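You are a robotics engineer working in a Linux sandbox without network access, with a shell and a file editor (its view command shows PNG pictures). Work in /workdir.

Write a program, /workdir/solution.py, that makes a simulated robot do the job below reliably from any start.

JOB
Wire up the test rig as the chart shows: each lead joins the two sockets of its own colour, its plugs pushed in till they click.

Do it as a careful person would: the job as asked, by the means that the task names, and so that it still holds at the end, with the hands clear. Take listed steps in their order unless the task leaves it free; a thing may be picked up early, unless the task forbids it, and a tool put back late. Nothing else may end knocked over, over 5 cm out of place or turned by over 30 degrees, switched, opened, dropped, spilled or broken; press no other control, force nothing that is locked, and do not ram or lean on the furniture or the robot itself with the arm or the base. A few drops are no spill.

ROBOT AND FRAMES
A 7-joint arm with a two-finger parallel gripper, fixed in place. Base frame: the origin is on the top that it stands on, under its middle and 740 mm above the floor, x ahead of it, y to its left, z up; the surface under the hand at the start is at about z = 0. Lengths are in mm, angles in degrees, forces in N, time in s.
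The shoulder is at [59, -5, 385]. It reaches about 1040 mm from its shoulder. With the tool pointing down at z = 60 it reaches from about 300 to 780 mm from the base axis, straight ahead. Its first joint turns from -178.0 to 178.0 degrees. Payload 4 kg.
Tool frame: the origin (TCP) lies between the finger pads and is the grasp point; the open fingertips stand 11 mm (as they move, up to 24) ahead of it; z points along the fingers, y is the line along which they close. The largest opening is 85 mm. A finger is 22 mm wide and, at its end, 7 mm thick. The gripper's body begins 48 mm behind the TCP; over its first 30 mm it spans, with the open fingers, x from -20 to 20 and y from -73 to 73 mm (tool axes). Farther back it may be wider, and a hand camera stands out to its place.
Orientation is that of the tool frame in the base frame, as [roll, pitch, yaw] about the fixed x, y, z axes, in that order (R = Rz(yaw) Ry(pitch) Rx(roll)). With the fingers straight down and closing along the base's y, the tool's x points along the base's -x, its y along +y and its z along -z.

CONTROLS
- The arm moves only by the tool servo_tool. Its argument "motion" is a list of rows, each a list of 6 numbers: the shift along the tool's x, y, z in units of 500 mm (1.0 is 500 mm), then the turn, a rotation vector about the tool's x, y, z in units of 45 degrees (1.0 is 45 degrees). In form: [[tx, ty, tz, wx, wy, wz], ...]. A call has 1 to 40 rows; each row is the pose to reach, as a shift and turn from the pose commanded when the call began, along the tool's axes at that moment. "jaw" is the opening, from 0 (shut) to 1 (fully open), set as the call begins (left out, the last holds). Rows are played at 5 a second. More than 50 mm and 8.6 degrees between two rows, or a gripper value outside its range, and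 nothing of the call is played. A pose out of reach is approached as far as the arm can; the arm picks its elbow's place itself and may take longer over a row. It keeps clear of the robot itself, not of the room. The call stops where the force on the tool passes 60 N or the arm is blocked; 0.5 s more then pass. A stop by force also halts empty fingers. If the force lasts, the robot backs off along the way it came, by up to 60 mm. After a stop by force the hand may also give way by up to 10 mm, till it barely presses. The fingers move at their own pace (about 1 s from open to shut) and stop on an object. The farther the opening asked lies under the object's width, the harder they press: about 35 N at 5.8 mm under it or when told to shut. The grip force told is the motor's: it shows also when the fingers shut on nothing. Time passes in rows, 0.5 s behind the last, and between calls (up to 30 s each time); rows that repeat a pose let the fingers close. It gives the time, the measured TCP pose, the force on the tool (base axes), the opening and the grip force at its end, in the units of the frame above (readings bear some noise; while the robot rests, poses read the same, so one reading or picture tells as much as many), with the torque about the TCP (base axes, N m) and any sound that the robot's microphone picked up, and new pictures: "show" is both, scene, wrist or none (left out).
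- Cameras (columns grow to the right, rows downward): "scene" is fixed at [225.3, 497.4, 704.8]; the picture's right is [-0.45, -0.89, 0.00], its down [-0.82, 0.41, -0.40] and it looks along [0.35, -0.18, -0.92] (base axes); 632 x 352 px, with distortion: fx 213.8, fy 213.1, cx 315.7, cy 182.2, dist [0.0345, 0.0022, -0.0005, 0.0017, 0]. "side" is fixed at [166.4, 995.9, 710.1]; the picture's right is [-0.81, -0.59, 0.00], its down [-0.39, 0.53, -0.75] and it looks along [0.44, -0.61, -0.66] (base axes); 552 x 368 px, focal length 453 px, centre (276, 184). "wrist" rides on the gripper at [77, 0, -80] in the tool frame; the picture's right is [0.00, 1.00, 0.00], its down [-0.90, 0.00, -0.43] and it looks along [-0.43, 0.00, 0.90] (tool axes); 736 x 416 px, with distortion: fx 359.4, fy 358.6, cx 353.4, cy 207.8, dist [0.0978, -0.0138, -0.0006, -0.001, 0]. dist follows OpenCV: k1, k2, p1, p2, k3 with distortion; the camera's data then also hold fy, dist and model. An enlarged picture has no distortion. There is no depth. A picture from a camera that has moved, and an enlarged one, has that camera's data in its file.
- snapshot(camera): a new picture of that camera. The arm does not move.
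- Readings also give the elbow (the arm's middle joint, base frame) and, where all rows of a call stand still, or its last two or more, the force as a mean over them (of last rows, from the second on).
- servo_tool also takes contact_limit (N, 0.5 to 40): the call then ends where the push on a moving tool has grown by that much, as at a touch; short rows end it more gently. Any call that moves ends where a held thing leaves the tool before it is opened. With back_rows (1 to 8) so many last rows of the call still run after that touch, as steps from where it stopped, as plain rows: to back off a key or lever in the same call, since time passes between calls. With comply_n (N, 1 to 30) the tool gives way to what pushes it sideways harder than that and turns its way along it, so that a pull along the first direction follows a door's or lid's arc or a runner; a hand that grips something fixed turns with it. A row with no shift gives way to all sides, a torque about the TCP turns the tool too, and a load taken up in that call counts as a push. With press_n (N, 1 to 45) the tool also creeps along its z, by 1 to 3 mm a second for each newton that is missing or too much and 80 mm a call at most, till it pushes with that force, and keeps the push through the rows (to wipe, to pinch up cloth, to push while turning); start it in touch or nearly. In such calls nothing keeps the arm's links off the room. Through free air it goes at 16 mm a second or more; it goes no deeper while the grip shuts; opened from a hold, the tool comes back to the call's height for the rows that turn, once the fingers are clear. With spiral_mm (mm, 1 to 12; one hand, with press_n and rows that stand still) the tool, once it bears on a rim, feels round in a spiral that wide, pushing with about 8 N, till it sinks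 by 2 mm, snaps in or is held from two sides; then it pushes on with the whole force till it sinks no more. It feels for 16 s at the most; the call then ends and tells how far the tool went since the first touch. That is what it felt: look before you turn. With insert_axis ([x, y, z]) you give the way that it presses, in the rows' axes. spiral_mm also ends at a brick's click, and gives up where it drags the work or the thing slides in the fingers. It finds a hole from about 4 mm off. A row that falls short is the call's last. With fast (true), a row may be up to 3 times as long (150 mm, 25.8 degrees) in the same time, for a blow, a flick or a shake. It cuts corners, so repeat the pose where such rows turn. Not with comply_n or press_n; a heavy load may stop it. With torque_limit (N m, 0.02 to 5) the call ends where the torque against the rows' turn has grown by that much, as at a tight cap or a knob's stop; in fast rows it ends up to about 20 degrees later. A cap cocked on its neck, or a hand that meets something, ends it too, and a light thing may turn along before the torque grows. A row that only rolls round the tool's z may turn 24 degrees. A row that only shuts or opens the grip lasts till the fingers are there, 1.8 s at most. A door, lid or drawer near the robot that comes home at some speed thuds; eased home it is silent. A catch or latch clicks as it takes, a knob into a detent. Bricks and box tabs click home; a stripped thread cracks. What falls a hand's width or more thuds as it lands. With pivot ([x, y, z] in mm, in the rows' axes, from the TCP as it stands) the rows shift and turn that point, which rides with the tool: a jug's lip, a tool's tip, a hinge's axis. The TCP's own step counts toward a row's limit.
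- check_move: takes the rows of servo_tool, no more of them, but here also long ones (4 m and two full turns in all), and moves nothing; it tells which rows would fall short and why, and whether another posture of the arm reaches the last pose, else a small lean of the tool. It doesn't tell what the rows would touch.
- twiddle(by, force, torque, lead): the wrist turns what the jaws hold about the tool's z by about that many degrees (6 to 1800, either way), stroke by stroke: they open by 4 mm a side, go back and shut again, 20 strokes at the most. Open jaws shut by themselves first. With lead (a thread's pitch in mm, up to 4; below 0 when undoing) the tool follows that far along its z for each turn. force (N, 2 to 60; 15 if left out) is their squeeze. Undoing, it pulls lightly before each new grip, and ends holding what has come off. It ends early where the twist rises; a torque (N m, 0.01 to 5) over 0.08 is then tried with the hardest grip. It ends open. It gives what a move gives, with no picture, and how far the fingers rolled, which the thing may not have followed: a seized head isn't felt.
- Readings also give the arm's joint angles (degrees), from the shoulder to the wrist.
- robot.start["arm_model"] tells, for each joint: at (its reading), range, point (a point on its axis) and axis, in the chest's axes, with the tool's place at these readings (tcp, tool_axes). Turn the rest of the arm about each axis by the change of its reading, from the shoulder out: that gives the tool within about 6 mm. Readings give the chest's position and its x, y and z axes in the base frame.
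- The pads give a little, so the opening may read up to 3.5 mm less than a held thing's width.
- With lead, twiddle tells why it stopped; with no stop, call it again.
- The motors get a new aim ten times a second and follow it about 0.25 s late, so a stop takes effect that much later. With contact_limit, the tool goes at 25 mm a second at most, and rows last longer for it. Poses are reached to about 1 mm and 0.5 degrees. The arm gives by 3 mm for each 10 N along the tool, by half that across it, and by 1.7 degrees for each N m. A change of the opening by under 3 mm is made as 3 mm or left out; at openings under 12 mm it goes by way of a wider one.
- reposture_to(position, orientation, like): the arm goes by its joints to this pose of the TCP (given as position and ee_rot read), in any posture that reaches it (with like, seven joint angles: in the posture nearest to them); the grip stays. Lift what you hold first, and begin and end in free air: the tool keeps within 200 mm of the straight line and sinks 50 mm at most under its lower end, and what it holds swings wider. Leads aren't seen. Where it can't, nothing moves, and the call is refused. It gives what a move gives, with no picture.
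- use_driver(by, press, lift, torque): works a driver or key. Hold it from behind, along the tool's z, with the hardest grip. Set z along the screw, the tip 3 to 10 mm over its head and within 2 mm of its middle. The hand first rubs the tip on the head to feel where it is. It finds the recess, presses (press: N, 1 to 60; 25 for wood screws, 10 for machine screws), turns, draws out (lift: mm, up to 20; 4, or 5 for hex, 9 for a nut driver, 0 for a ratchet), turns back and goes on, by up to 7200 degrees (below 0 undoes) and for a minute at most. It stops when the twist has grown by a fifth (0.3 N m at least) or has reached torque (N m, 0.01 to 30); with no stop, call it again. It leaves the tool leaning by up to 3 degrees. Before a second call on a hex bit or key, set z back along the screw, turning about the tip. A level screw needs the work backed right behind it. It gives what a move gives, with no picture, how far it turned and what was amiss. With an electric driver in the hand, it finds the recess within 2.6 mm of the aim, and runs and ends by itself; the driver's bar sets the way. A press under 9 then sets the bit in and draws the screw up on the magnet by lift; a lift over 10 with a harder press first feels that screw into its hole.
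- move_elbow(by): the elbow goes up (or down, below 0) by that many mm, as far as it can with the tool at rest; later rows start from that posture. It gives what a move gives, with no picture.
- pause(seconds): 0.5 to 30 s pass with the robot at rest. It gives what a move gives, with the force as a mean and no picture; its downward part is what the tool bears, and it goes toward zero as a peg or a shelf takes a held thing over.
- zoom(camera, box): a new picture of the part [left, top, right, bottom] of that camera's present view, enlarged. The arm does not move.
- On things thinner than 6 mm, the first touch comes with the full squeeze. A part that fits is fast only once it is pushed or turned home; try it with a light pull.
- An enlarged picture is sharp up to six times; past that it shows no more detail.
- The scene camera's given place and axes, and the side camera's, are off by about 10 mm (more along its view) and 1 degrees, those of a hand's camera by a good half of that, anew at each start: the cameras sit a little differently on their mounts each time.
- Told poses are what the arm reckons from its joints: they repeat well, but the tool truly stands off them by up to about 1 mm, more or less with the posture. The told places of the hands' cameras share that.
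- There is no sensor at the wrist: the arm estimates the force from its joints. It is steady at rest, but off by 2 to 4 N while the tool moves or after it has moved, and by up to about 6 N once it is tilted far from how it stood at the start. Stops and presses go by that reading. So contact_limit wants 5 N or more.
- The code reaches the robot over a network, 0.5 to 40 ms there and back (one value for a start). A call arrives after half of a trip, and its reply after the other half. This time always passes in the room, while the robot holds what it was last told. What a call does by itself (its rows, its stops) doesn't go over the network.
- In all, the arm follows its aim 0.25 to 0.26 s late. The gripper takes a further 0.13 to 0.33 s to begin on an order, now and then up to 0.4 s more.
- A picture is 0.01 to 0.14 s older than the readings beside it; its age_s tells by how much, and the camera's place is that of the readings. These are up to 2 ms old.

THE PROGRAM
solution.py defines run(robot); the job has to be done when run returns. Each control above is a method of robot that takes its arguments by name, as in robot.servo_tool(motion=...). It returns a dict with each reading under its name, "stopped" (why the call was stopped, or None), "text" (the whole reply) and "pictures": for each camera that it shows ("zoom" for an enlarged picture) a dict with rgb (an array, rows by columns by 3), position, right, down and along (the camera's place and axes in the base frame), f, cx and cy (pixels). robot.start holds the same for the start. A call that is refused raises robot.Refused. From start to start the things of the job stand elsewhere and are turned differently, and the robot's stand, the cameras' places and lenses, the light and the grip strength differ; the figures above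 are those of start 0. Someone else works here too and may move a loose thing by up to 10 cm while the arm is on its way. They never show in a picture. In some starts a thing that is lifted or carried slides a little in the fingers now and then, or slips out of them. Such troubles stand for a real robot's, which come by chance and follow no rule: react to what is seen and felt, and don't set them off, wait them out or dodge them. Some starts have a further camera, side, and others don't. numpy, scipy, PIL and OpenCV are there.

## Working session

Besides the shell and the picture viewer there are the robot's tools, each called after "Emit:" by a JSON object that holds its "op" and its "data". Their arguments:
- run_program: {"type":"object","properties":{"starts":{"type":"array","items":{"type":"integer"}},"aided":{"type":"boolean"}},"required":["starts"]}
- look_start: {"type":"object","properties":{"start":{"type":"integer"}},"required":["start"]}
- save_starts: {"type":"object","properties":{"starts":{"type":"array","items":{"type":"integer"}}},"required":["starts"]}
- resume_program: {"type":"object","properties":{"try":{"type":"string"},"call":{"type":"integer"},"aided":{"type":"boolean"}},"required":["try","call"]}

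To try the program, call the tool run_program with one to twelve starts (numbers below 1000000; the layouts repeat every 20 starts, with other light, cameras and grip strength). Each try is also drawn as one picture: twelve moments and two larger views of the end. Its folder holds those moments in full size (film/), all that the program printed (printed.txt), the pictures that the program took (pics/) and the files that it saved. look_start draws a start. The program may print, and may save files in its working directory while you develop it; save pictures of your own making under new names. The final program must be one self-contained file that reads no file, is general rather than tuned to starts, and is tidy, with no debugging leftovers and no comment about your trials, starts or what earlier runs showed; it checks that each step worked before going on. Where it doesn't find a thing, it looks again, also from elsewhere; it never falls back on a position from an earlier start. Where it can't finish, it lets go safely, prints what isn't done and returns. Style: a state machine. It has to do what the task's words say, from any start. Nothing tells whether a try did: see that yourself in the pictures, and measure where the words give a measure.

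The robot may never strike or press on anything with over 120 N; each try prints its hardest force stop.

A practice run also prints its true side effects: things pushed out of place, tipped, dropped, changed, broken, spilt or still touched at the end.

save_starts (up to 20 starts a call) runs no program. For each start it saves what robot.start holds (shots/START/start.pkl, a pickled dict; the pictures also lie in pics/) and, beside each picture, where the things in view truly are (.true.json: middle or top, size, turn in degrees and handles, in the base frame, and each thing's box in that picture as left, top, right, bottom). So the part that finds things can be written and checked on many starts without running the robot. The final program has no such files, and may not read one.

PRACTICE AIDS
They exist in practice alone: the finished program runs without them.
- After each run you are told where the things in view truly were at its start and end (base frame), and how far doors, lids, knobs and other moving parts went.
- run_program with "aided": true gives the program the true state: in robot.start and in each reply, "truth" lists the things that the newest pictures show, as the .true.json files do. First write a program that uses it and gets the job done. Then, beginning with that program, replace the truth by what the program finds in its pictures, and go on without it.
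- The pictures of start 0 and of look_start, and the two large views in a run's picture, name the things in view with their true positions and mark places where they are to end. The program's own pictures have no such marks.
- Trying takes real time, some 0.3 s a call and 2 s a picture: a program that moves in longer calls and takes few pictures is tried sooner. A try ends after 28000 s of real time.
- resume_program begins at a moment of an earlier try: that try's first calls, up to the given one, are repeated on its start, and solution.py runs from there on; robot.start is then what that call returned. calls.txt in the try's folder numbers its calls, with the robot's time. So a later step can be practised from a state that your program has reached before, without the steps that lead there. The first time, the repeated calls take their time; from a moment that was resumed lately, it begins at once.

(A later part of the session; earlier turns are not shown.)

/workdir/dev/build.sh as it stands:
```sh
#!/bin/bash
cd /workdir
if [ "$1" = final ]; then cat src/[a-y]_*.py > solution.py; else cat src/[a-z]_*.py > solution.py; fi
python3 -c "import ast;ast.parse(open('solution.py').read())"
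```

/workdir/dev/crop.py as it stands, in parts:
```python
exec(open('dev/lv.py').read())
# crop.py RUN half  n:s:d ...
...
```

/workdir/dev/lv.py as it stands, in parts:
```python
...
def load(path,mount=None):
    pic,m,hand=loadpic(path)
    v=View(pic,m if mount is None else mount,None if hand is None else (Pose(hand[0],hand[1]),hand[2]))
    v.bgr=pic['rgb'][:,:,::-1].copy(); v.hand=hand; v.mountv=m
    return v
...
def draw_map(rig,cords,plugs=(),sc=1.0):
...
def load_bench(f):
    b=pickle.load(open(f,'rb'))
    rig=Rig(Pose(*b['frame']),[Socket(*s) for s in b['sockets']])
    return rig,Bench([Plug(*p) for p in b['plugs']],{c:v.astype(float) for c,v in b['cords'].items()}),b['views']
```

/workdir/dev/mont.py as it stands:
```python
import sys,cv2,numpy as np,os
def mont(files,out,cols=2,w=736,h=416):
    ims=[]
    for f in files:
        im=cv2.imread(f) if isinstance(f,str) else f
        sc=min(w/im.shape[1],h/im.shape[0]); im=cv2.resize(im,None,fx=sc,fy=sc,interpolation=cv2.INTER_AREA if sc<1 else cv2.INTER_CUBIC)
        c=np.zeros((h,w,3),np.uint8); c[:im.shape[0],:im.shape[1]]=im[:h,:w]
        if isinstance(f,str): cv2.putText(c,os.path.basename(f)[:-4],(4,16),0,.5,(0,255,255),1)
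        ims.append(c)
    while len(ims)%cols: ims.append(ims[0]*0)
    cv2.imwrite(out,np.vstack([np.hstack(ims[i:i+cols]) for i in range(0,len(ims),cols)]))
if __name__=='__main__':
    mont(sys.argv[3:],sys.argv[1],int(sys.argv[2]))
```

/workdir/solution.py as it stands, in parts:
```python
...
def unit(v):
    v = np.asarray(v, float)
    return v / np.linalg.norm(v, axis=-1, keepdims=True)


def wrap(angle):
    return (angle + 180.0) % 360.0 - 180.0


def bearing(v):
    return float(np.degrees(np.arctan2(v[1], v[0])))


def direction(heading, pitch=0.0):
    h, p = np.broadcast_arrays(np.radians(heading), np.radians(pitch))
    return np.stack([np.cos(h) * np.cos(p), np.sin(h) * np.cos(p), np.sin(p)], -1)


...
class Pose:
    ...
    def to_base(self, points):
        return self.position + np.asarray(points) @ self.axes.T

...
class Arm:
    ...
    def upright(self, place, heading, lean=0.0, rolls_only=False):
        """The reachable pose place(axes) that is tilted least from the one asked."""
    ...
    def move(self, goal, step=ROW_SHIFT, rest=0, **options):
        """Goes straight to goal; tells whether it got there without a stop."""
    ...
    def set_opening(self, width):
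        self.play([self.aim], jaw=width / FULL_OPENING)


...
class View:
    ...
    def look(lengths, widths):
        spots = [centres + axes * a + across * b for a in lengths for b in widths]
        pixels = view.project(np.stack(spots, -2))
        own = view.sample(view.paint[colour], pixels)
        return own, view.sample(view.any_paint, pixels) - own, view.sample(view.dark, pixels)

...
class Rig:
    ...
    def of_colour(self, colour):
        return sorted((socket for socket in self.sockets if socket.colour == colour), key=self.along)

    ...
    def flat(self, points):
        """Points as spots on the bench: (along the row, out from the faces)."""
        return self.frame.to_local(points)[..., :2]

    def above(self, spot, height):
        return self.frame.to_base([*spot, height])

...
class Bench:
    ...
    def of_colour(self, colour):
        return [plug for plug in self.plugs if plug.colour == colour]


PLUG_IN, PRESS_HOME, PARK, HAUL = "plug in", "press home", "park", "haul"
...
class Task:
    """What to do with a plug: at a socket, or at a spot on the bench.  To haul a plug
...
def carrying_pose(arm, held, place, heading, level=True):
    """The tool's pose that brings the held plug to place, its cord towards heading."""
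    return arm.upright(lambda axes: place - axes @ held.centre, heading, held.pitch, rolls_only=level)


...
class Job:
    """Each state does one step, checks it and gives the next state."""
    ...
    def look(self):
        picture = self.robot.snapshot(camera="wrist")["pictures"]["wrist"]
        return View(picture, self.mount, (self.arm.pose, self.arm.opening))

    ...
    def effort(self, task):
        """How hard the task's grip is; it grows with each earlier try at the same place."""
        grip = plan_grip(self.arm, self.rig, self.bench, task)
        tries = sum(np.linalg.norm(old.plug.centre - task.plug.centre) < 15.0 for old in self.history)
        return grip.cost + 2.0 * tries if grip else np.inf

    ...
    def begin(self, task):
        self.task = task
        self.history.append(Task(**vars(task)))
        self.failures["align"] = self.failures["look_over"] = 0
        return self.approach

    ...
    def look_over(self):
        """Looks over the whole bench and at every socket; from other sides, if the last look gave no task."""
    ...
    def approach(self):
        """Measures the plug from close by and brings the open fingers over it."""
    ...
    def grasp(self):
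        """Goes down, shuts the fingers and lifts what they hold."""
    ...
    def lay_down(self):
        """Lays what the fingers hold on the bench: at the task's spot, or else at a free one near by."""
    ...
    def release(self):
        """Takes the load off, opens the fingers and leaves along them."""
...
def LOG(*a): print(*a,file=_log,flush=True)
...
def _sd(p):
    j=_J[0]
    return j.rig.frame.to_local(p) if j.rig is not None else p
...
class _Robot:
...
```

View /workdir/dev/c.png

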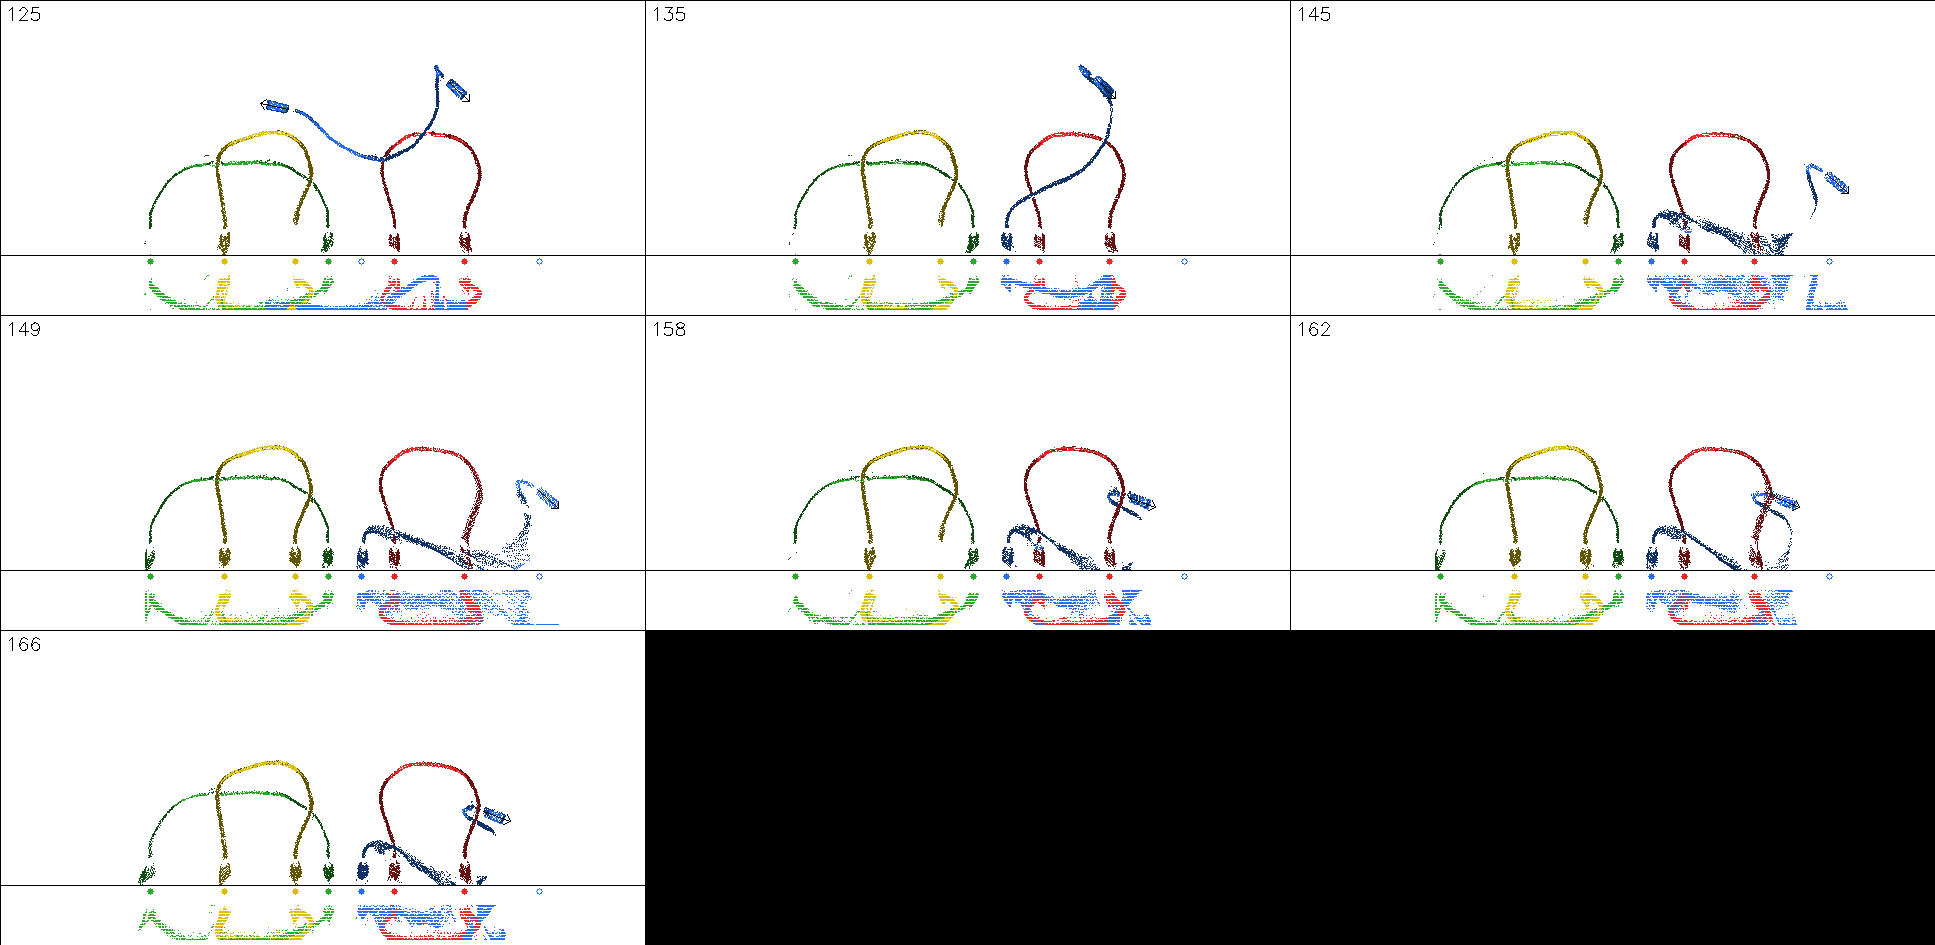

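View /workdir/dev/a.png

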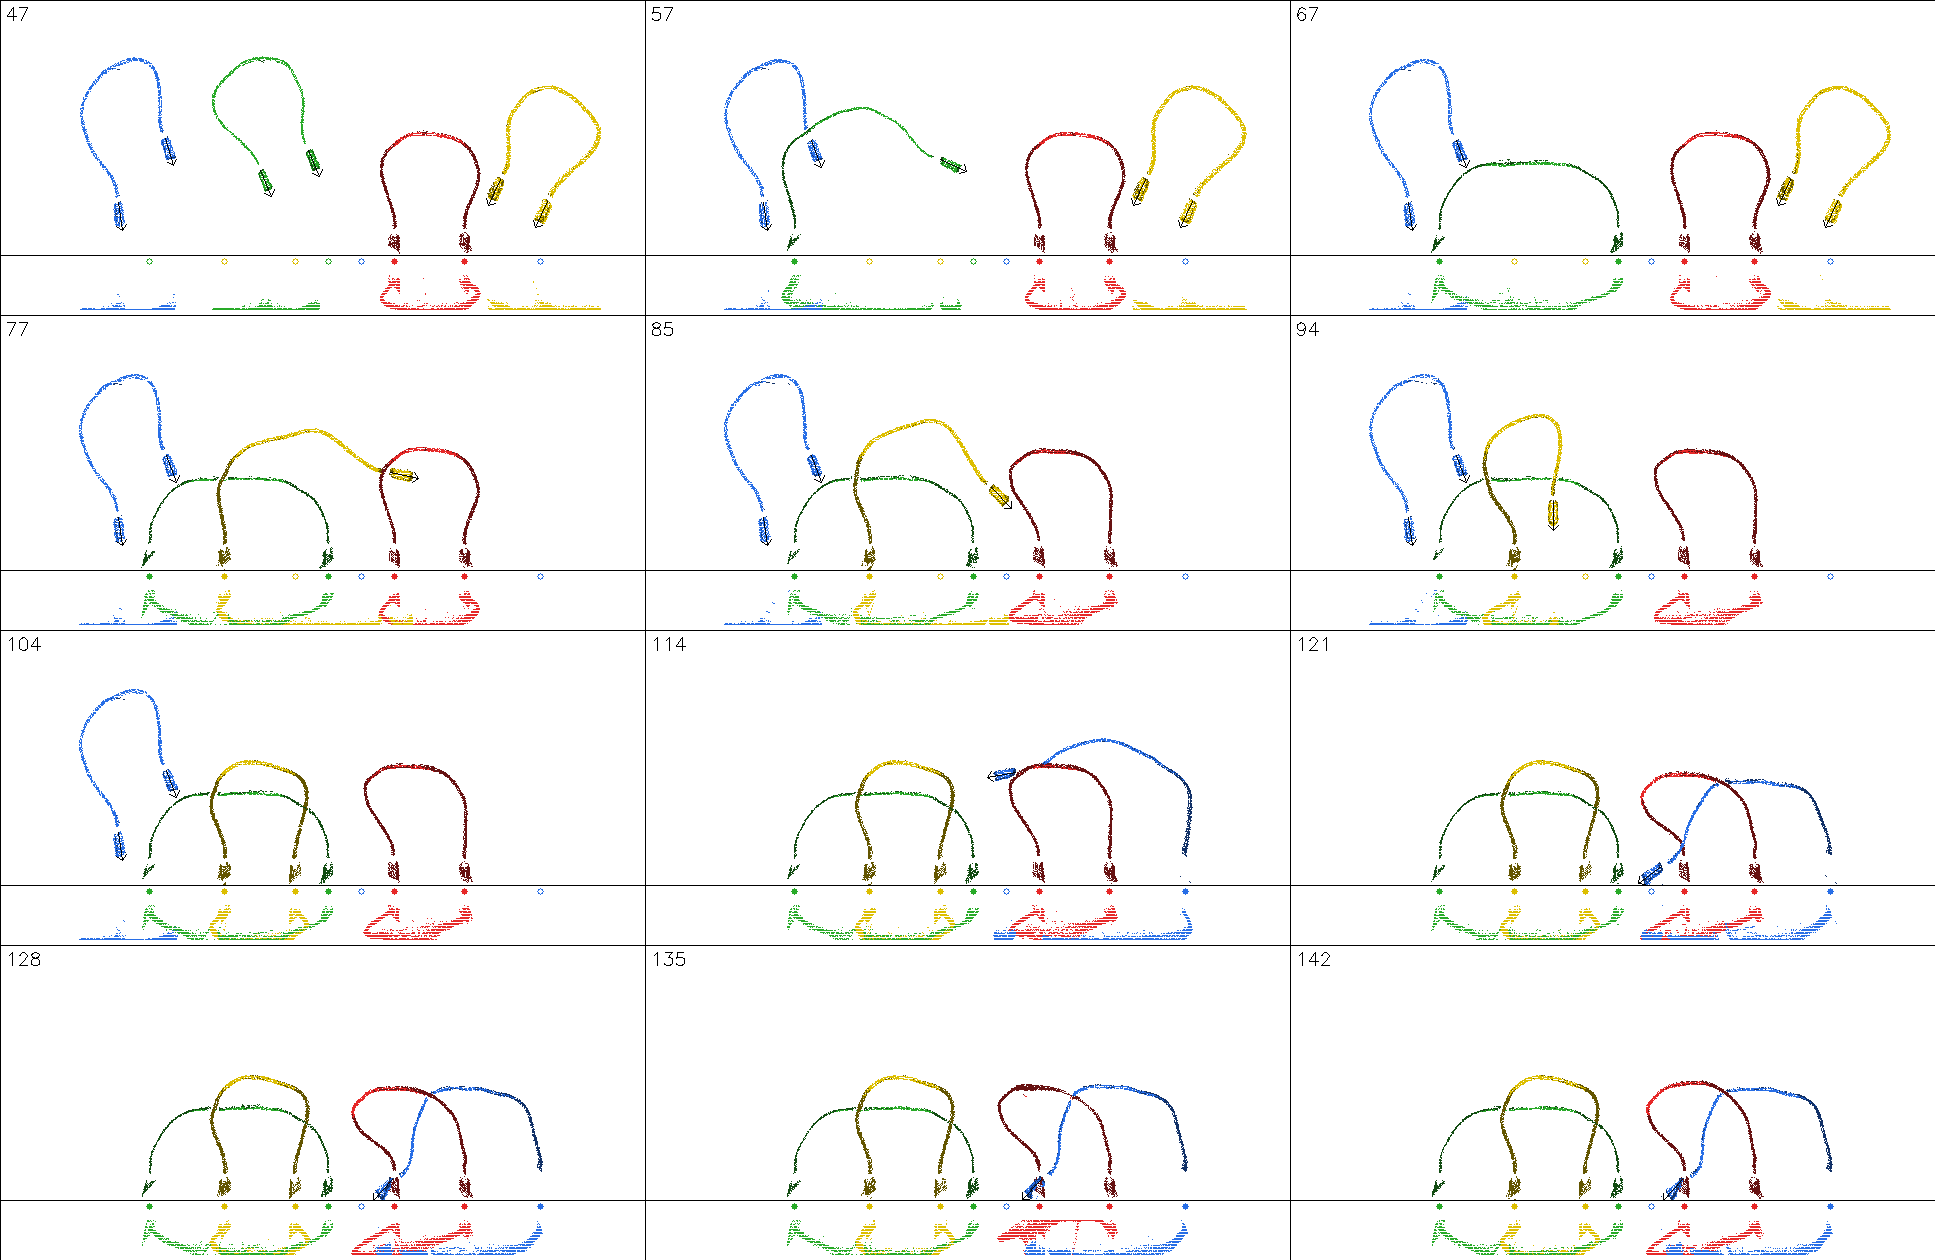

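View /workdir/dev/b.png

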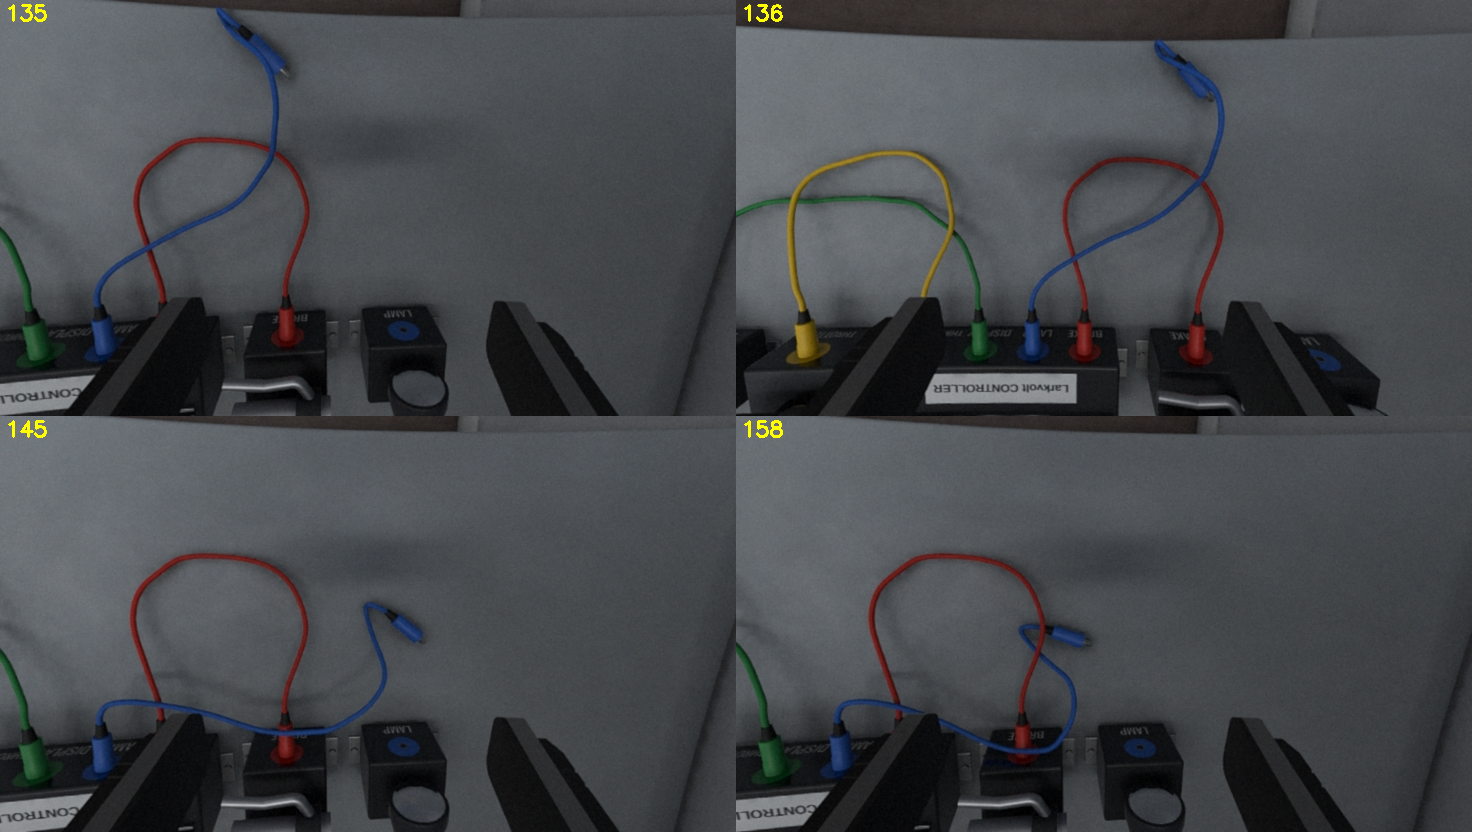

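```bash
cd /workdir && cat > dev/first.py <<'E'
exec(open('dev/lv.py').read())
ims=[]
for s in range(20):
    ds=sorted(d for d in glob.glob(f'runs/*_start{s}') if glob.glob(d+'/b*.pkl'))
    f=sorted(glob.glob(ds[-1]+'/b*.pkl'))[0] if s>1 else sorted(glob.glob(f'runs/008_start{s}/b*.pkl'))[0]
    rig,b,vs=load_bench(f)
    im=draw_map(rig,b.cords,b.plugs,0.56)[:195]; cv2.putText(im,str(s),(5,20),0,.6,(0,0,0),1); cv2.rectangle(im,(0,0),im.shape[1::-1],(0,0,0),1); ims.append(im)
mont(ims,'dev/a.png',4,481,195)
E
python3 dev/first.py
```

```text
(no output)
```

View /workdir/dev/a.png

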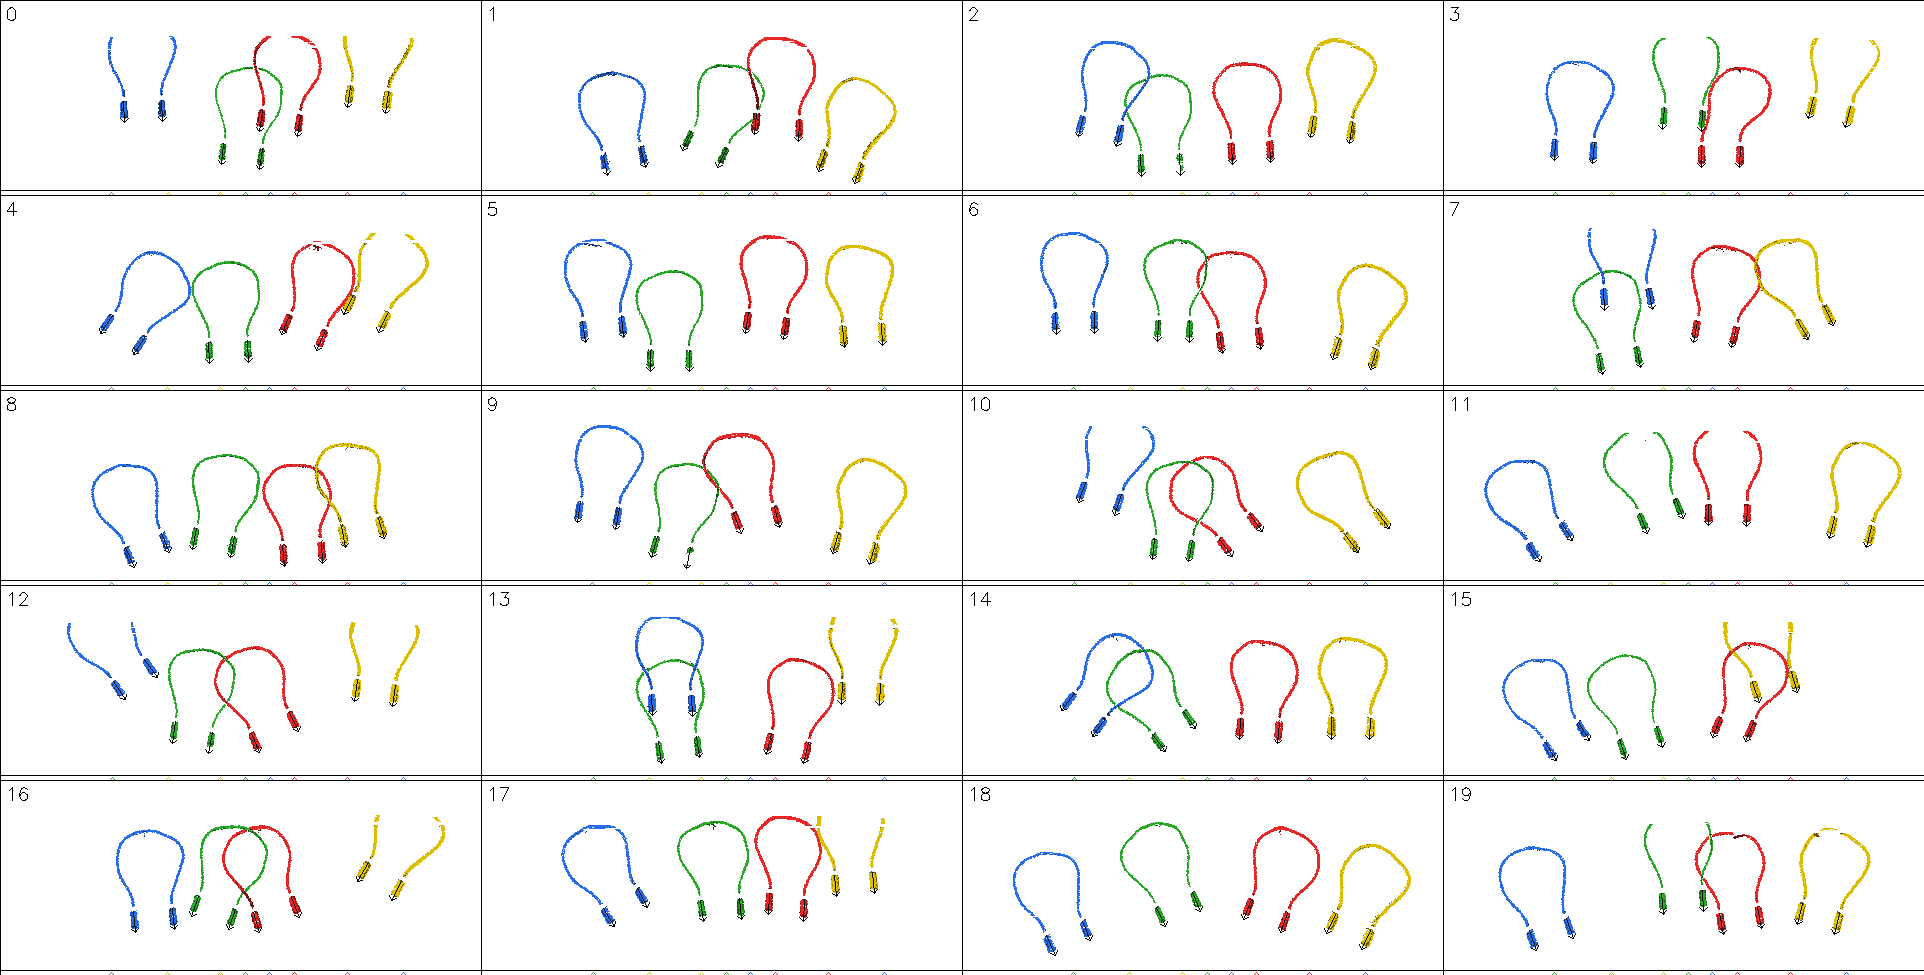

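View /workdir/start0/pics/000_side.png

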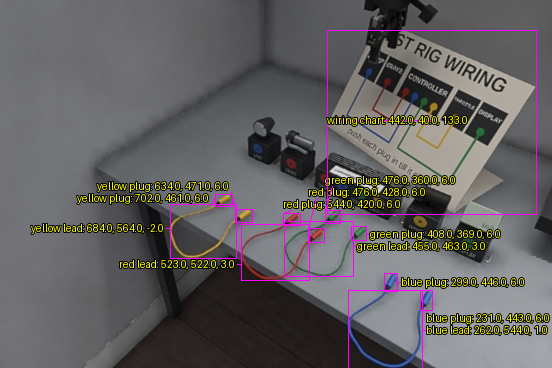

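```bash
cd /workdir && ls runs/014_start14 | grep -v pkl; ls runs/014_start14/film; python3 - <<'E'
import pickle,glob
for s in range(20):
    st=pickle.load(open(f'shots/{s}/start.pkl','rb'))
    print(s, st['position'], st['chest position'], {k:[round(x) for x in v['position']] for k,v in st['pictures'].items() if k!='wrist'})
E
```

```text
calls.txt
film
film.png
log.txt
pics
printed.txt
solution.py
00_0s.png
01_36s.png
02_61s.png
03_99s.png
04_125s.png
05_180s.png
06_226s.png
07_314s.png
08_403s.png
09_562s.png
10_665s.png
11_741s.png
0 [537.5, 82.2, 266.4] [-0.1, -0.1, 384.7] {'scene': [225, 497, 705], 'side': [166, 996, 710]}
1 [470.7, 271.3, 337.8] [0.1, 0.1, 384.8] {'scene': [58, 648, 700], 'side': [808, 937, 668]}
2 [398.7, 369.8, 284.5] [-0.1, -0.1, 384.9] {'scene': [61, 652, 543], 'side': [924, 1093, 1053]}
3 [398.6, 346.9, 273.8] [0.0, -0.3, 384.9] {'scene': [401, 498, 698], 'side': [-1, 944, 638]}
4 [62.6, 435.2, 327.3] [-0.0, 0.2, 385.1] {'scene': [398, 648, 698], 'side': [820, 732, 783]}
5 [-2.4, 459.7, 266.1] [-0.1, -0.1, 384.9] {'scene': [217, 648, 698], 'side': [821, 912, 650]}
6 [289.8, 342.0, 340.3] [-0.2, -0.1, 384.7] {'scene': [60, 652, 702], 'side': [-416, 840, 870]}
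7 [495.3, 350.8, 314.6] [0.1, 0.0, 384.8] {'scene': [224, 502, 698], 'side': [-237, 573, 738]}
8 [433.3, 241.9, 316.3] [0.1, -0.0, 384.8] {'scene': [60, 505, 703], 'side': [-250, 773, 1062]}
9 [448.0, 103.5, 372.4] [0.1, 0.1, 384.7] {'scene': [62, 649, 544], 'side': [77, 869, 802]}
10 [542.4, 30.1, 305.6] [0.1, -0.0, 384.8] {'scene': [223, 493, 700], 'side': [-472, 1030, 1297]}
11 [542.4, 29.7, 329.7] [-0.2, -0.0, 384.9] {'scene': [222, 640, 542], 'side': [-96, 798, 792]}
12 [496.6, 216.4, 333.2] [0.1, 0.0, 384.8] {'scene': [225, 497, 704], 'side': [-133, 744, 673]}
13 [234.0, 395.6, 332.1] [-0.1, -0.0, 384.8] {'scene': [52, 642, 700], 'side': [756, 857, 788]}
14 [516.4, 169.3, 316.5] [0.1, 0.1, 384.8] {'scene': [223, 640, 542], 'side': [-16, 663, 837]}
15 [230.5, 492.2, 296.3] [0.2, -0.0, 384.9] {'scene': [396, 497, 699], 'side': [853, 803, 810]}
16 [77.1, 500.1, 334.1] [-0.3, 0.1, 384.7] {'scene': [396, 500, 698], 'side': [807, 740, 841]}
17 [71.7, 454.9, 311.9] [-0.1, 0.0, 384.8] {'scene': [225, 650, 699], 'side': [783, -15, 761]}
18 [543.7, -4.9, 364.3] [-0.1, 0.1, 384.8] {'scene': [53, 640, 702], 'side': [-226, 698, 711]}
19 [221.1, 403.1, 319.9] [-0.1, -0.0, 385.1] {'scene': [394, 502, 699], 'side': [826, 1370, 1406]}
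```

```bash
cd /workdir && cat > dev/x1.py <<'E'

def TR(j,tag,cams=('side',)):
    seen={}
    for cam in cams:
        r=j.robot.snapshot(camera=cam)
        T=r['truth']; T=T['things'] if isinstance(T,dict) else T
        for t in T:
            if t['name'].endswith('plug'): seen[(t['name'],tuple(t['centre']))]=t
    hp=j.arm.pose.to_base(j.held.centre) if j.held else j.arm.pose.position
    LOG(tag,'t',j.arm.reading['time'],'held',_sd(hp),' '.join(f"{t['name'][0]}{_sd(np.array(t['centre']))}y{wrap(t['yaw']-90-j.rig.heading):.0f}t{t['tilt']:.0f}" for t in seen.values() if t['name'].split()[0] in COL))
COL=('blue','green')
def run(robot):
    j=_J[0]=Job(_Robot(robot)); state=j.locate
    while state!=j.choose: state=state()
    arm,rig=j.arm,j.rig
    plug=max(j.bench.of_colour('blue'),key=rig.along)
    j.begin(Task(PARK,plug,spot=np.zeros(2)))
    assert j.approach()==j.grasp
    assert j.grasp()==j.carry
    here=rig.flat(arm.pose.position)
    for z in (150,250,330,400,450):
        ok=arm.move(carrying_pose(arm,j.held,rig.above((here[0],90),z),rig.heading,False),step=15,contact_limit=12)
        TR(j,f'up {z} {ok}')
    for k in range(4):
        j.robot.pause(seconds=0.5); TR(j,'wait')
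    j.look()
    for lean in (-20,30,60):
        p=arm.upright(lambda axes: rig.above((here[0],90),450)-axes@j.held.centre,rig.heading,lean)
        arm.move(p,step=15); j.robot.pause(seconds=2); TR(j,f'lean {lean}'); j.look()
    arm.move(carrying_pose(arm,j.held,rig.above((-380,90),450),rig.heading,False),step=15); TR(j,'moved')
    for k in range(3):
        j.robot.pause(seconds=0.5); TR(j,'wait')
    for s,z in ((-380,400),(-380,360),(-370,320),(-350,280),(-320,220),(-290,150),(-270,60)):
        ok=arm.move(carrying_pose(arm,j.held,rig.above((s,90),z),rig.heading,False),step=15,contact_limit=12)
        TR(j,f'down {z} {ok}')
    j.lay_down(); j.release(); j.look_over()
E
dev/build.sh && cat dev/x1.py >> solution.py
```

```text
(no output)
```

Emit:
{"op": "run_program", "data": {"starts": [14], "aided": true}}

```text
start 14: the program ran to its end; ended at 138 s after 117 calls; force stops 0; side effects: rig blue lead a on the floor; rig blue lead b on the floor; picture: runs/015_start14/film.png
truly, at the start (base frame, mm): blue lead middle [289.0, 490.0, 3.0]; blue plug middle [257.0, 389.0, 7.0], turned 144.0 degrees; blue plug middle [202.0, 433.0, 6.0], turned 144.0 degrees; red lead middle [550.0, 482.0, 3.0]; red plug middle [575.0, 380.0, 6.0], turned 175.0 degrees; red plug middle [507.0, 386.0, 6.0], turned 175.0 degrees; yellow lead middle [706.0, 486.0, 3.0]; yellow plug middle [739.0, 386.0, 6.0], turned 179.0 degrees; yellow plug middle [669.0, 388.0, 6.0], turned 179.0 degrees; green lead middle [329.0, 462.0, 4.0]; green plug middle [414.0, 402.0, 6.0], turned -146.0 degrees; green plug middle [359.0, 360.0, 6.0], turned -144.0 degrees; wiring chart middle [412.0, 41.0, 133.0], turned -171.0 degrees
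truly, at the end (base frame, mm): blue lead middle [256.0, 812.0, -736.0]; blue plug middle [134.0, 829.0, -731.0], turned 78.0 degrees; red lead middle [550.0, 482.0, 3.0]; red plug middle [575.0, 380.0, 6.0], turned 175.0 degrees; red plug middle [507.0, 386.0, 6.0], turned 175.0 degrees; yellow lead middle [706.0, 486.0, 3.0]; yellow plug middle [739.0, 386.0, 6.0], turned 179.0 degrees; yellow plug middle [669.0, 388.0, 6.0], turned 179.0 degrees; green lead middle [307.0, 448.0, 3.0]; green plug middle [410.0, 401.0, 6.0], turned -132.0 degrees; green plug middle [351.0, 360.0, 6.0], turned -131.0 degrees
```

```bash
cd /workdir && grep -v "bench\|seats" runs/015_start14/log.txt | cut -c1-260; ls runs/015_start14/pics | grep side | grep png | tr '\n' ' '
```

```text
     calibrate mount [ 3.5 -2.4  4.7  0.6 -0.8 -0.7] at [470.4 299.2   0. ] 90.00 r[65.8  0.  40. ] r[159.9  -0.1  39.9] y[-66.1   0.   40. ] g[-22.1   0.   40. ] b[21.8  0.1 39.9] b[260.  -0.  40.] y[-160.1    0.1   40. ] g[-260.    -0.1   39.9]
     plan_grip blue[-212.6   89.4    6.4] h-37 p1 sc1.00 park park [0. 0.] cost 0.00 held [-5.  -0.  19.3] lean -1 roll 0 ERR [ 0.8 -0.4 -0.6] h-1 p2
     plan_grip blue[-213.3   89.1    6.4] h-37 p1 sc1.00 park park [0. 0.] cost 0.00 held [-5.  -0.  19.3] lean -1 roll 0 ERR [ 0.1 -0.7 -0.6] h-1 p2
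up 150 True t 66.2 held [-210.2   89.8  149.4] b[-210.4   89.8  150. ]y-0t87 b[-274.4  136.8    8. ]y-34t85 g[-58.4 101.8   6. ]y38t91 g[-112.4   59.8    6. ]y36t91
up 250 True t 70.7 held [-210.6   89.8  250.1] b[-210.4   89.8  250. ]y-0t87 b[-289.4  133.8   10. ]y-165t76 g[-56.4 103.8   6. ]y39t91 g[-111.4   60.8    6. ]y40t91
up 330 True t 74.5 held [-210.4   90.2  330.2] b[-210.4   90.8  331. ]y-0t87 b[-222.4  144.8   20. ]y-175t35 g[-58.4 102.8   6. ]y47t91 g[-113.4   61.8    8. ]y48t85
up 400 True t 77.8 held [-210.4   89.8  399.9] b[-210.4   89.8  400. ]y-0t87 b[-204.4  179.8   60. ]y168t4 g[-60.4 101.8   6. ]y48t91 g[-119.4   60.8    6. ]y49t91
up 450 True t 80.3 held [-210.5   90.1  450.1] b[-210.4   90.8  450. ]y-0t87 b[-226.4  161.8  109. ]y172t3 g[-60.4 101.8   6. ]y48t91 g[-119.4   60.8    6. ]y49t91
wait t 80.3 held [-210.5   90.1  450.1] b[-210.4   90.8  450. ]y-0t87 b[-221.4  167.8  109. ]y171t2 g[-60.4 101.8   6. ]y48t91 g[-119.4   60.8    6. ]y49t91
wait t 80.3 held [-210.5   90.1  450.1] b[-210.4   90.8  450. ]y-0t87 b[-211.4  172.8  109. ]y169t3 g[-60.4 101.8   6. ]y48t91 g[-119.4   60.8    6. ]y49t91
wait t 80.3 held [-210.5   90.1  450.1] b[-210.4   90.8  450. ]y-0t87 b[-205.4  165.8  108. ]y169t4 g[-60.4 101.8   6. ]y48t91 g[-119.4   60.8    6. ]y49t91
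wait t 80.3 held [-210.5   90.1  450.1] b[-210.4   90.8  450. ]y-0t87 b[-206.4  161.8  108. ]y170t5 g[-60.4 101.8   6. ]y48t91 g[-119.4   60.8    6. ]y49t91
lean -20 t 85.7 held [-210.    89.9  449.4] b[-210.4   90.8  450. ]y1t69 b[-208.4  162.8  121. ]y167t5 g[-60.4 101.8   6. ]y48t91 g[-119.4   60.8    6. ]y49t91
lean 30 t 90.5 held [-210.2   89.5  449.5] b[-210.4   89.8  450. ]y-1t113 b[-209.4  139.8   88. ]y170t5 g[-60.4 101.8   6. ]y48t91 g[-119.4   60.8    6. ]y49t91
lean 60 t 94.1 held [-210.3   89.7  449.3] b[-210.4   90.8  449. ]y-1t114 b[-209.4  139.8   88. ]y170t5 g[-60.4 101.8   6. ]y48t91 g[-119.4   60.8    6. ]y49t91
moved t 99.7 held [-378.6   83.8  464.7] b[-378.4   83.8  465. ]y2t67 b[-382.4  155.8  137. ]y166t4 g[-60.4 101.8   6. ]y48t91 g[-119.4   60.8    6. ]y49t91
wait t 99.7 held [-378.6   83.8  464.7] b[-378.4   83.8  465. ]y2t68 b[-377.4  155.8  136. ]y164t5 g[-60.4 101.8   6. ]y48t91 g[-119.4   60.8    6. ]y49t91
wait t 99.7 held [-378.6   83.8  464.7] b[-378.4   83.8  465. ]y2t68 b[-377.4  155.8  136. ]y164t5 g[-60.4 101.8   6. ]y48t91 g[-119.4   60.8    6. ]y49t91
wait t 99.7 held [-378.6   83.8  464.7] b[-378.4   83.8  465. ]y2t68 b[-378.4  155.8  136. ]y164t5 g[-60.4 101.8   6. ]y48t91 g[-119.4   60.8    6. ]y49t91
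down 400 True t 105.3 held [-384.2  101.6  417.5] b[-384.4  101.8  418. ]y6t69 b[-395.4  175.8   88. ]y163t3 g[-60.4 101.8   6. ]y48t91 g[-119.4   60.8    6. ]y49t91
down 360 True t 107.4 held [-388.3  114.8  380. ] b[-388.4  114.8  381. ]y6t69 b[-391.4  186.8   50. ]y161t4 g[-60.4 101.8   6. ]y48t91 g[-119.4   60.8    6. ]y49t91
down 320 True t 109.6 held [-382.3  128.7  341.9] b[-382.4  128.8  343. ]y6t69 b[-385.4  199.8   23. ]y161t10 g[-60.4 101.8   6. ]y48t91 g[-119.4   60.8    6. ]y49t91
down 280 True t 112.0 held [-365.5  143.1  302.7] b[-365.4  142.8  304. ]y6t69 b[-379.4  205.8   20. ]y180t33 g[-60.4 101.8   6. ]y48t91 g[-119.4   60.8    6. ]y49t91
down 220 True t 115.2 held [-341.5  164.5  244.2] b[-341.4  164.8  245. ]y6t69 b[-376.4  212.8   12. ]y-155t63 g[-60.4 101.8   6. ]y48t91 g[-119.4   60.8    6. ]y49t91
down 150 True t 118.8 held [-318.6  188.9  175.9] b[-318.4  188.8  177. ]y6t69 b[-379.4  210.8   12. ]y-64t64 g[-60.4 101.8   6. ]y48t91 g[-119.4   60.8    6. ]y49t91
down 60 True t 123.0 held [-307.3  220.7   89.9] b[-307.4  220.8   91. ]y6t69 b[-382.4  209.8    6. ]y-14t91 g[-60.4 101.8   6. ]y48t91 g[-119.4   60.8    6. ]y49t91
     call 106 stop: None | heard thud, thud F[-1.5, 0.2, 0.4] w22.0 at [-348.   357.   142.6]
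000_side.png 062_side.png 064_side.png 067_side.png 069_side.png 072_side.png 074_side.png 076_side.png 078_side.png 080_side.png 085_side.png 090_side.png 094_side.png 098_side.png 100_side.png 102_side.png 104_side.png 107_side.png 109_side.png 111_side.png 114_side.png 116_side.png 119_side.png 121_side.png 
```

View /workdir/runs/015_start14/film.png

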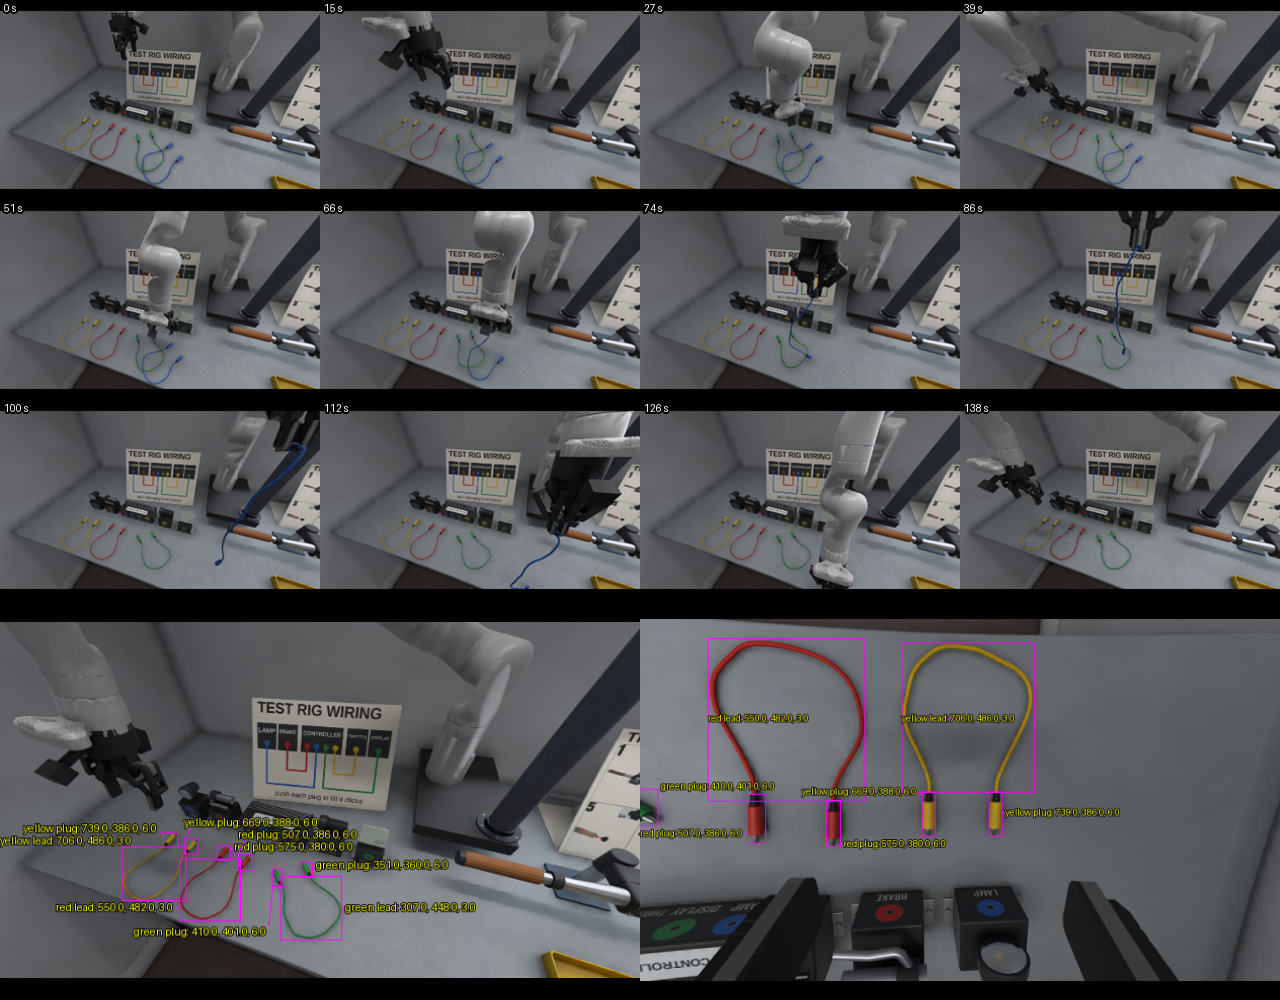

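```bash
cd /workdir && sed -n 88,98p runs/015_start14/calls.txt | cut -c1-420; grep -h "left the tool" runs/01[234]*/log.txt | cut -c1-200; grep -l "left the tool" runs/*/log.txt; grep -h "fit_held_plug" runs/01[234]*/log.txt | wc -l
```

```text
88 102.8 s pause
89 102.8 s snapshot
90 105.3 s servo_tool
91 105.3 s snapshot
92 107.4 s servo_tool
93 107.5 s snapshot
94 109.6 s servo_tool
95 109.6 s snapshot
96 112.0 s servo_tool
97 112.0 s snapshot
98 115.2 s servo_tool
     call 368 stop: stopped in row 6: the held thing left the tool | heard None F[0.6, -0.1, -1.4] w0.0 at [211.7 114.2  85.9]
runs/014_start14/log.txt
170
```

```bash
cd /workdir && grep -h "stop:" runs/*/log.txt | sed 's/.*stop: //; s/|.*heard/ heard/; s/F\[.*//; s/[0-9]\+/N/g' | sort | uniq -c | sort -rn | head -20; python3 - <<'E'
import pickle
st=pickle.load(open('shots/14/start.pkl','rb'))
print(st.keys()); print(st['arm_model'])
E
```

```text
    208 stopped in row N: LIMIT  heard None 
    165 stopped in row N: LIMIT  heard snap 
      7 stopped in row N: the force on the tool changed by as much as was asked; the commanded pose now lies on the row's line, as far along as the tool got  heard snap 
      6 None  heard pop 
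      5 None  heard None 
      4 stopped in row N: the force on the tool changed by as much as was asked; the commanded pose now lies on the row's line, as far along as the tool got  heard None 
      1 stopped in row N: the held thing left the tool  heard None 
      1 stopped in row N: it sank and bears again, or is held from two sides; the commanded pose is now the measured one  heard snap 
      1 stopped in row N: it sank and bears again, or is held from two sides; the commanded pose is now the measured one  heard None 
      1 None  heard thud, thud 
dict_keys(['stopped', 'text', 'time', 'position', 'ee_rot', 'contact_force', 'moment', 'grip_width', 'gripper_force', 'joint angles', 'elbow', 'chest position', 'chest axes', 'pictures', 'arm_model'])
{'at': [-4.48, 34.59, -41.26, 84.79, 23.59, 69.5, 139.95], 'range': [[-175.0, 175.0], [-126.0, 126.0], [-175.0, 175.0], [2.0, 145.0], [-175.0, 175.0], [-117.0, 117.0], [-175.0, 175.0]], 'point': [[60.0, 0.0, -128.3], [59.6, -5.4, 0.0], [178.2, -21.1, 173.2], [294.2, -25.3, 348.8], [440.6, 105.3, 278.2], [516.4, 169.2, 241.1], [516.4, 169.3, 73.6]], 'axis': [[0.0, 0.0, 1.0], [0.0782, 0.9969, 0.0], [-0.566, 0.0444, -0.8232], [-0.4824, 0.7919, 0.3744], [-0.7172, -0.6025, 0.3502], [-0.6434, 0.7655, -0.0005], [-0.0003, 0.0004, 1.0]], 'slides': [False, False, False, False, False, False, False], 'tcp': [516.4, 169.2, -68.4], 'tool_axes': [[-1.0, 0.0002, -0.0003], [0.0002, 1.0, -0.0004], [0.0003, -0.0004, -1.0]]}
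```

```bash
cd /workdir && cat > dev/x2.py <<'E'

def TR(j,tag,col='green',cams=('side','scene')):
    seen={}
    for cam in cams:
        r=j.robot.snapshot(camera=cam)
        T=r['truth']; T=T['things'] if isinstance(T,dict) else T
        for t in T:
            if t['name']==col+' plug' and (not j.held or np.linalg.norm(np.array(t['centre'])-j.arm.pose.to_base(j.held.centre))>10): seen[(t['name'],tuple(t['centre']))]=t
        if len(seen)>=(1 if j.held else 2): break
    LOG(tag,'t',j.arm.reading['time'],' '.join(f"{t['name'][0]}{_sd(np.array(t['centre']))}y{wrap(t['yaw']-90-j.rig.heading):.0f}t{t['tilt']:.0f}" for t in seen.values()))
def go(j,spot,z,swing,**o):
    p=carrying_pose(j.arm,j.held,j.rig.above(spot,z),j.rig.heading+swing,False)
    ok=j.arm.move(p,**o)
    off=np.linalg.norm(j.arm.pose.position-p.position); rot=np.degrees(Rotation.from_matrix(p.axes.T@j.arm.pose.axes).magnitude())
    if off>3 or rot>2 or not ok: LOG('SHORT',spot,z,swing,off,rot,j.arm.reading['text']); j.arm.aim=j.arm.pose
def take(j,col):
    j.look_over()
    plug=min(j.bench.of_colour(col),key=lambda p:j.effort(Task(PARK,p,spot=np.zeros(2))))
    j.begin(Task(PARK,plug,spot=np.zeros(2)))
    assert j.approach()==j.grasp
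    assert j.grasp()==j.carry
    here=j.rig.flat(j.arm.pose.position)
    go(j,(here[0],110),420,0,step=15,contact_limit=12)
def run(robot):
    j=_J[0]=Job(_Robot(robot)); state=j.locate
    while state!=j.look_over: state=state()
    arm,rig=j.arm,j.rig
    for col,d in (('red',70),('blue',130)):
        take(j,col)
        go(j,(60,d),420,90,step=30); go(j,(60,d),360,90,step=30); go(j,(300,d),62,90,step=20)
        j.lay_down(); j.release()
    take(j,'green')
    p=arm.upright(lambda axes: rig.above((-100,90),450)-axes@j.held.centre,rig.heading,55); arm.move(p); LOG(arm.reading['text']); arm.aim=arm.pose
    s0=-300
    for mode in (0,1,2):
      for L in ((240,130),(160,170),(200,170),(120,190),(200,100)):
        L=np.array((s0+L[0],L[1]),float)
        dc=min(np.arange(100,300,5.),key=lambda d:abs(np.hypot(L[0]-s0,L[1]-d)+d-430))
        C=np.array((s0,dc)); P=np.array((s0,80.))
        u=unit(L-(C if mode else P)); swing=bearing(u)-90
        if mode==2: swing=np.clip(swing,-60,60)
        H=L+20*u-75*direction(swing+90)[:2]
        go(j,rig.flat(arm.pose.position),420,wrap(arm.heading-rig.heading),step=40)
        go(j,H,420,swing,step=30,rest=5); go(j,H,365,swing,step=15,rest=2)
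        if mode:
            go(j,C+(0,-60) if mode==2 else C+40*u+(0,-30),200,swing*.6,step=20)
        go(j,P,90,swing*(0 if mode else .7),step=20)
        go(j,(s0,30),50,0,step=15,rest=2)
        TR(j,f'mode {mode} L {L} dc {dc} swing {swing:.0f}')
    for k in range(6):
        swing=(-90,-60,0)[k%3]
        if k: take(j,'green')
        go(j,rig.flat(arm.pose.position),420,wrap(arm.heading-rig.heading),step=40)
        go(j,(-200,110 if swing else 80),420,swing,step=30,rest=k); arm.set_opening(22); j.held=None; j.robot.pause(seconds=1.5)
        TR(j,f'drop {swing}')
    j.look_over()
E
dev/build.sh && cat dev/x2.py >> solution.py
```

```text
(no output)
```

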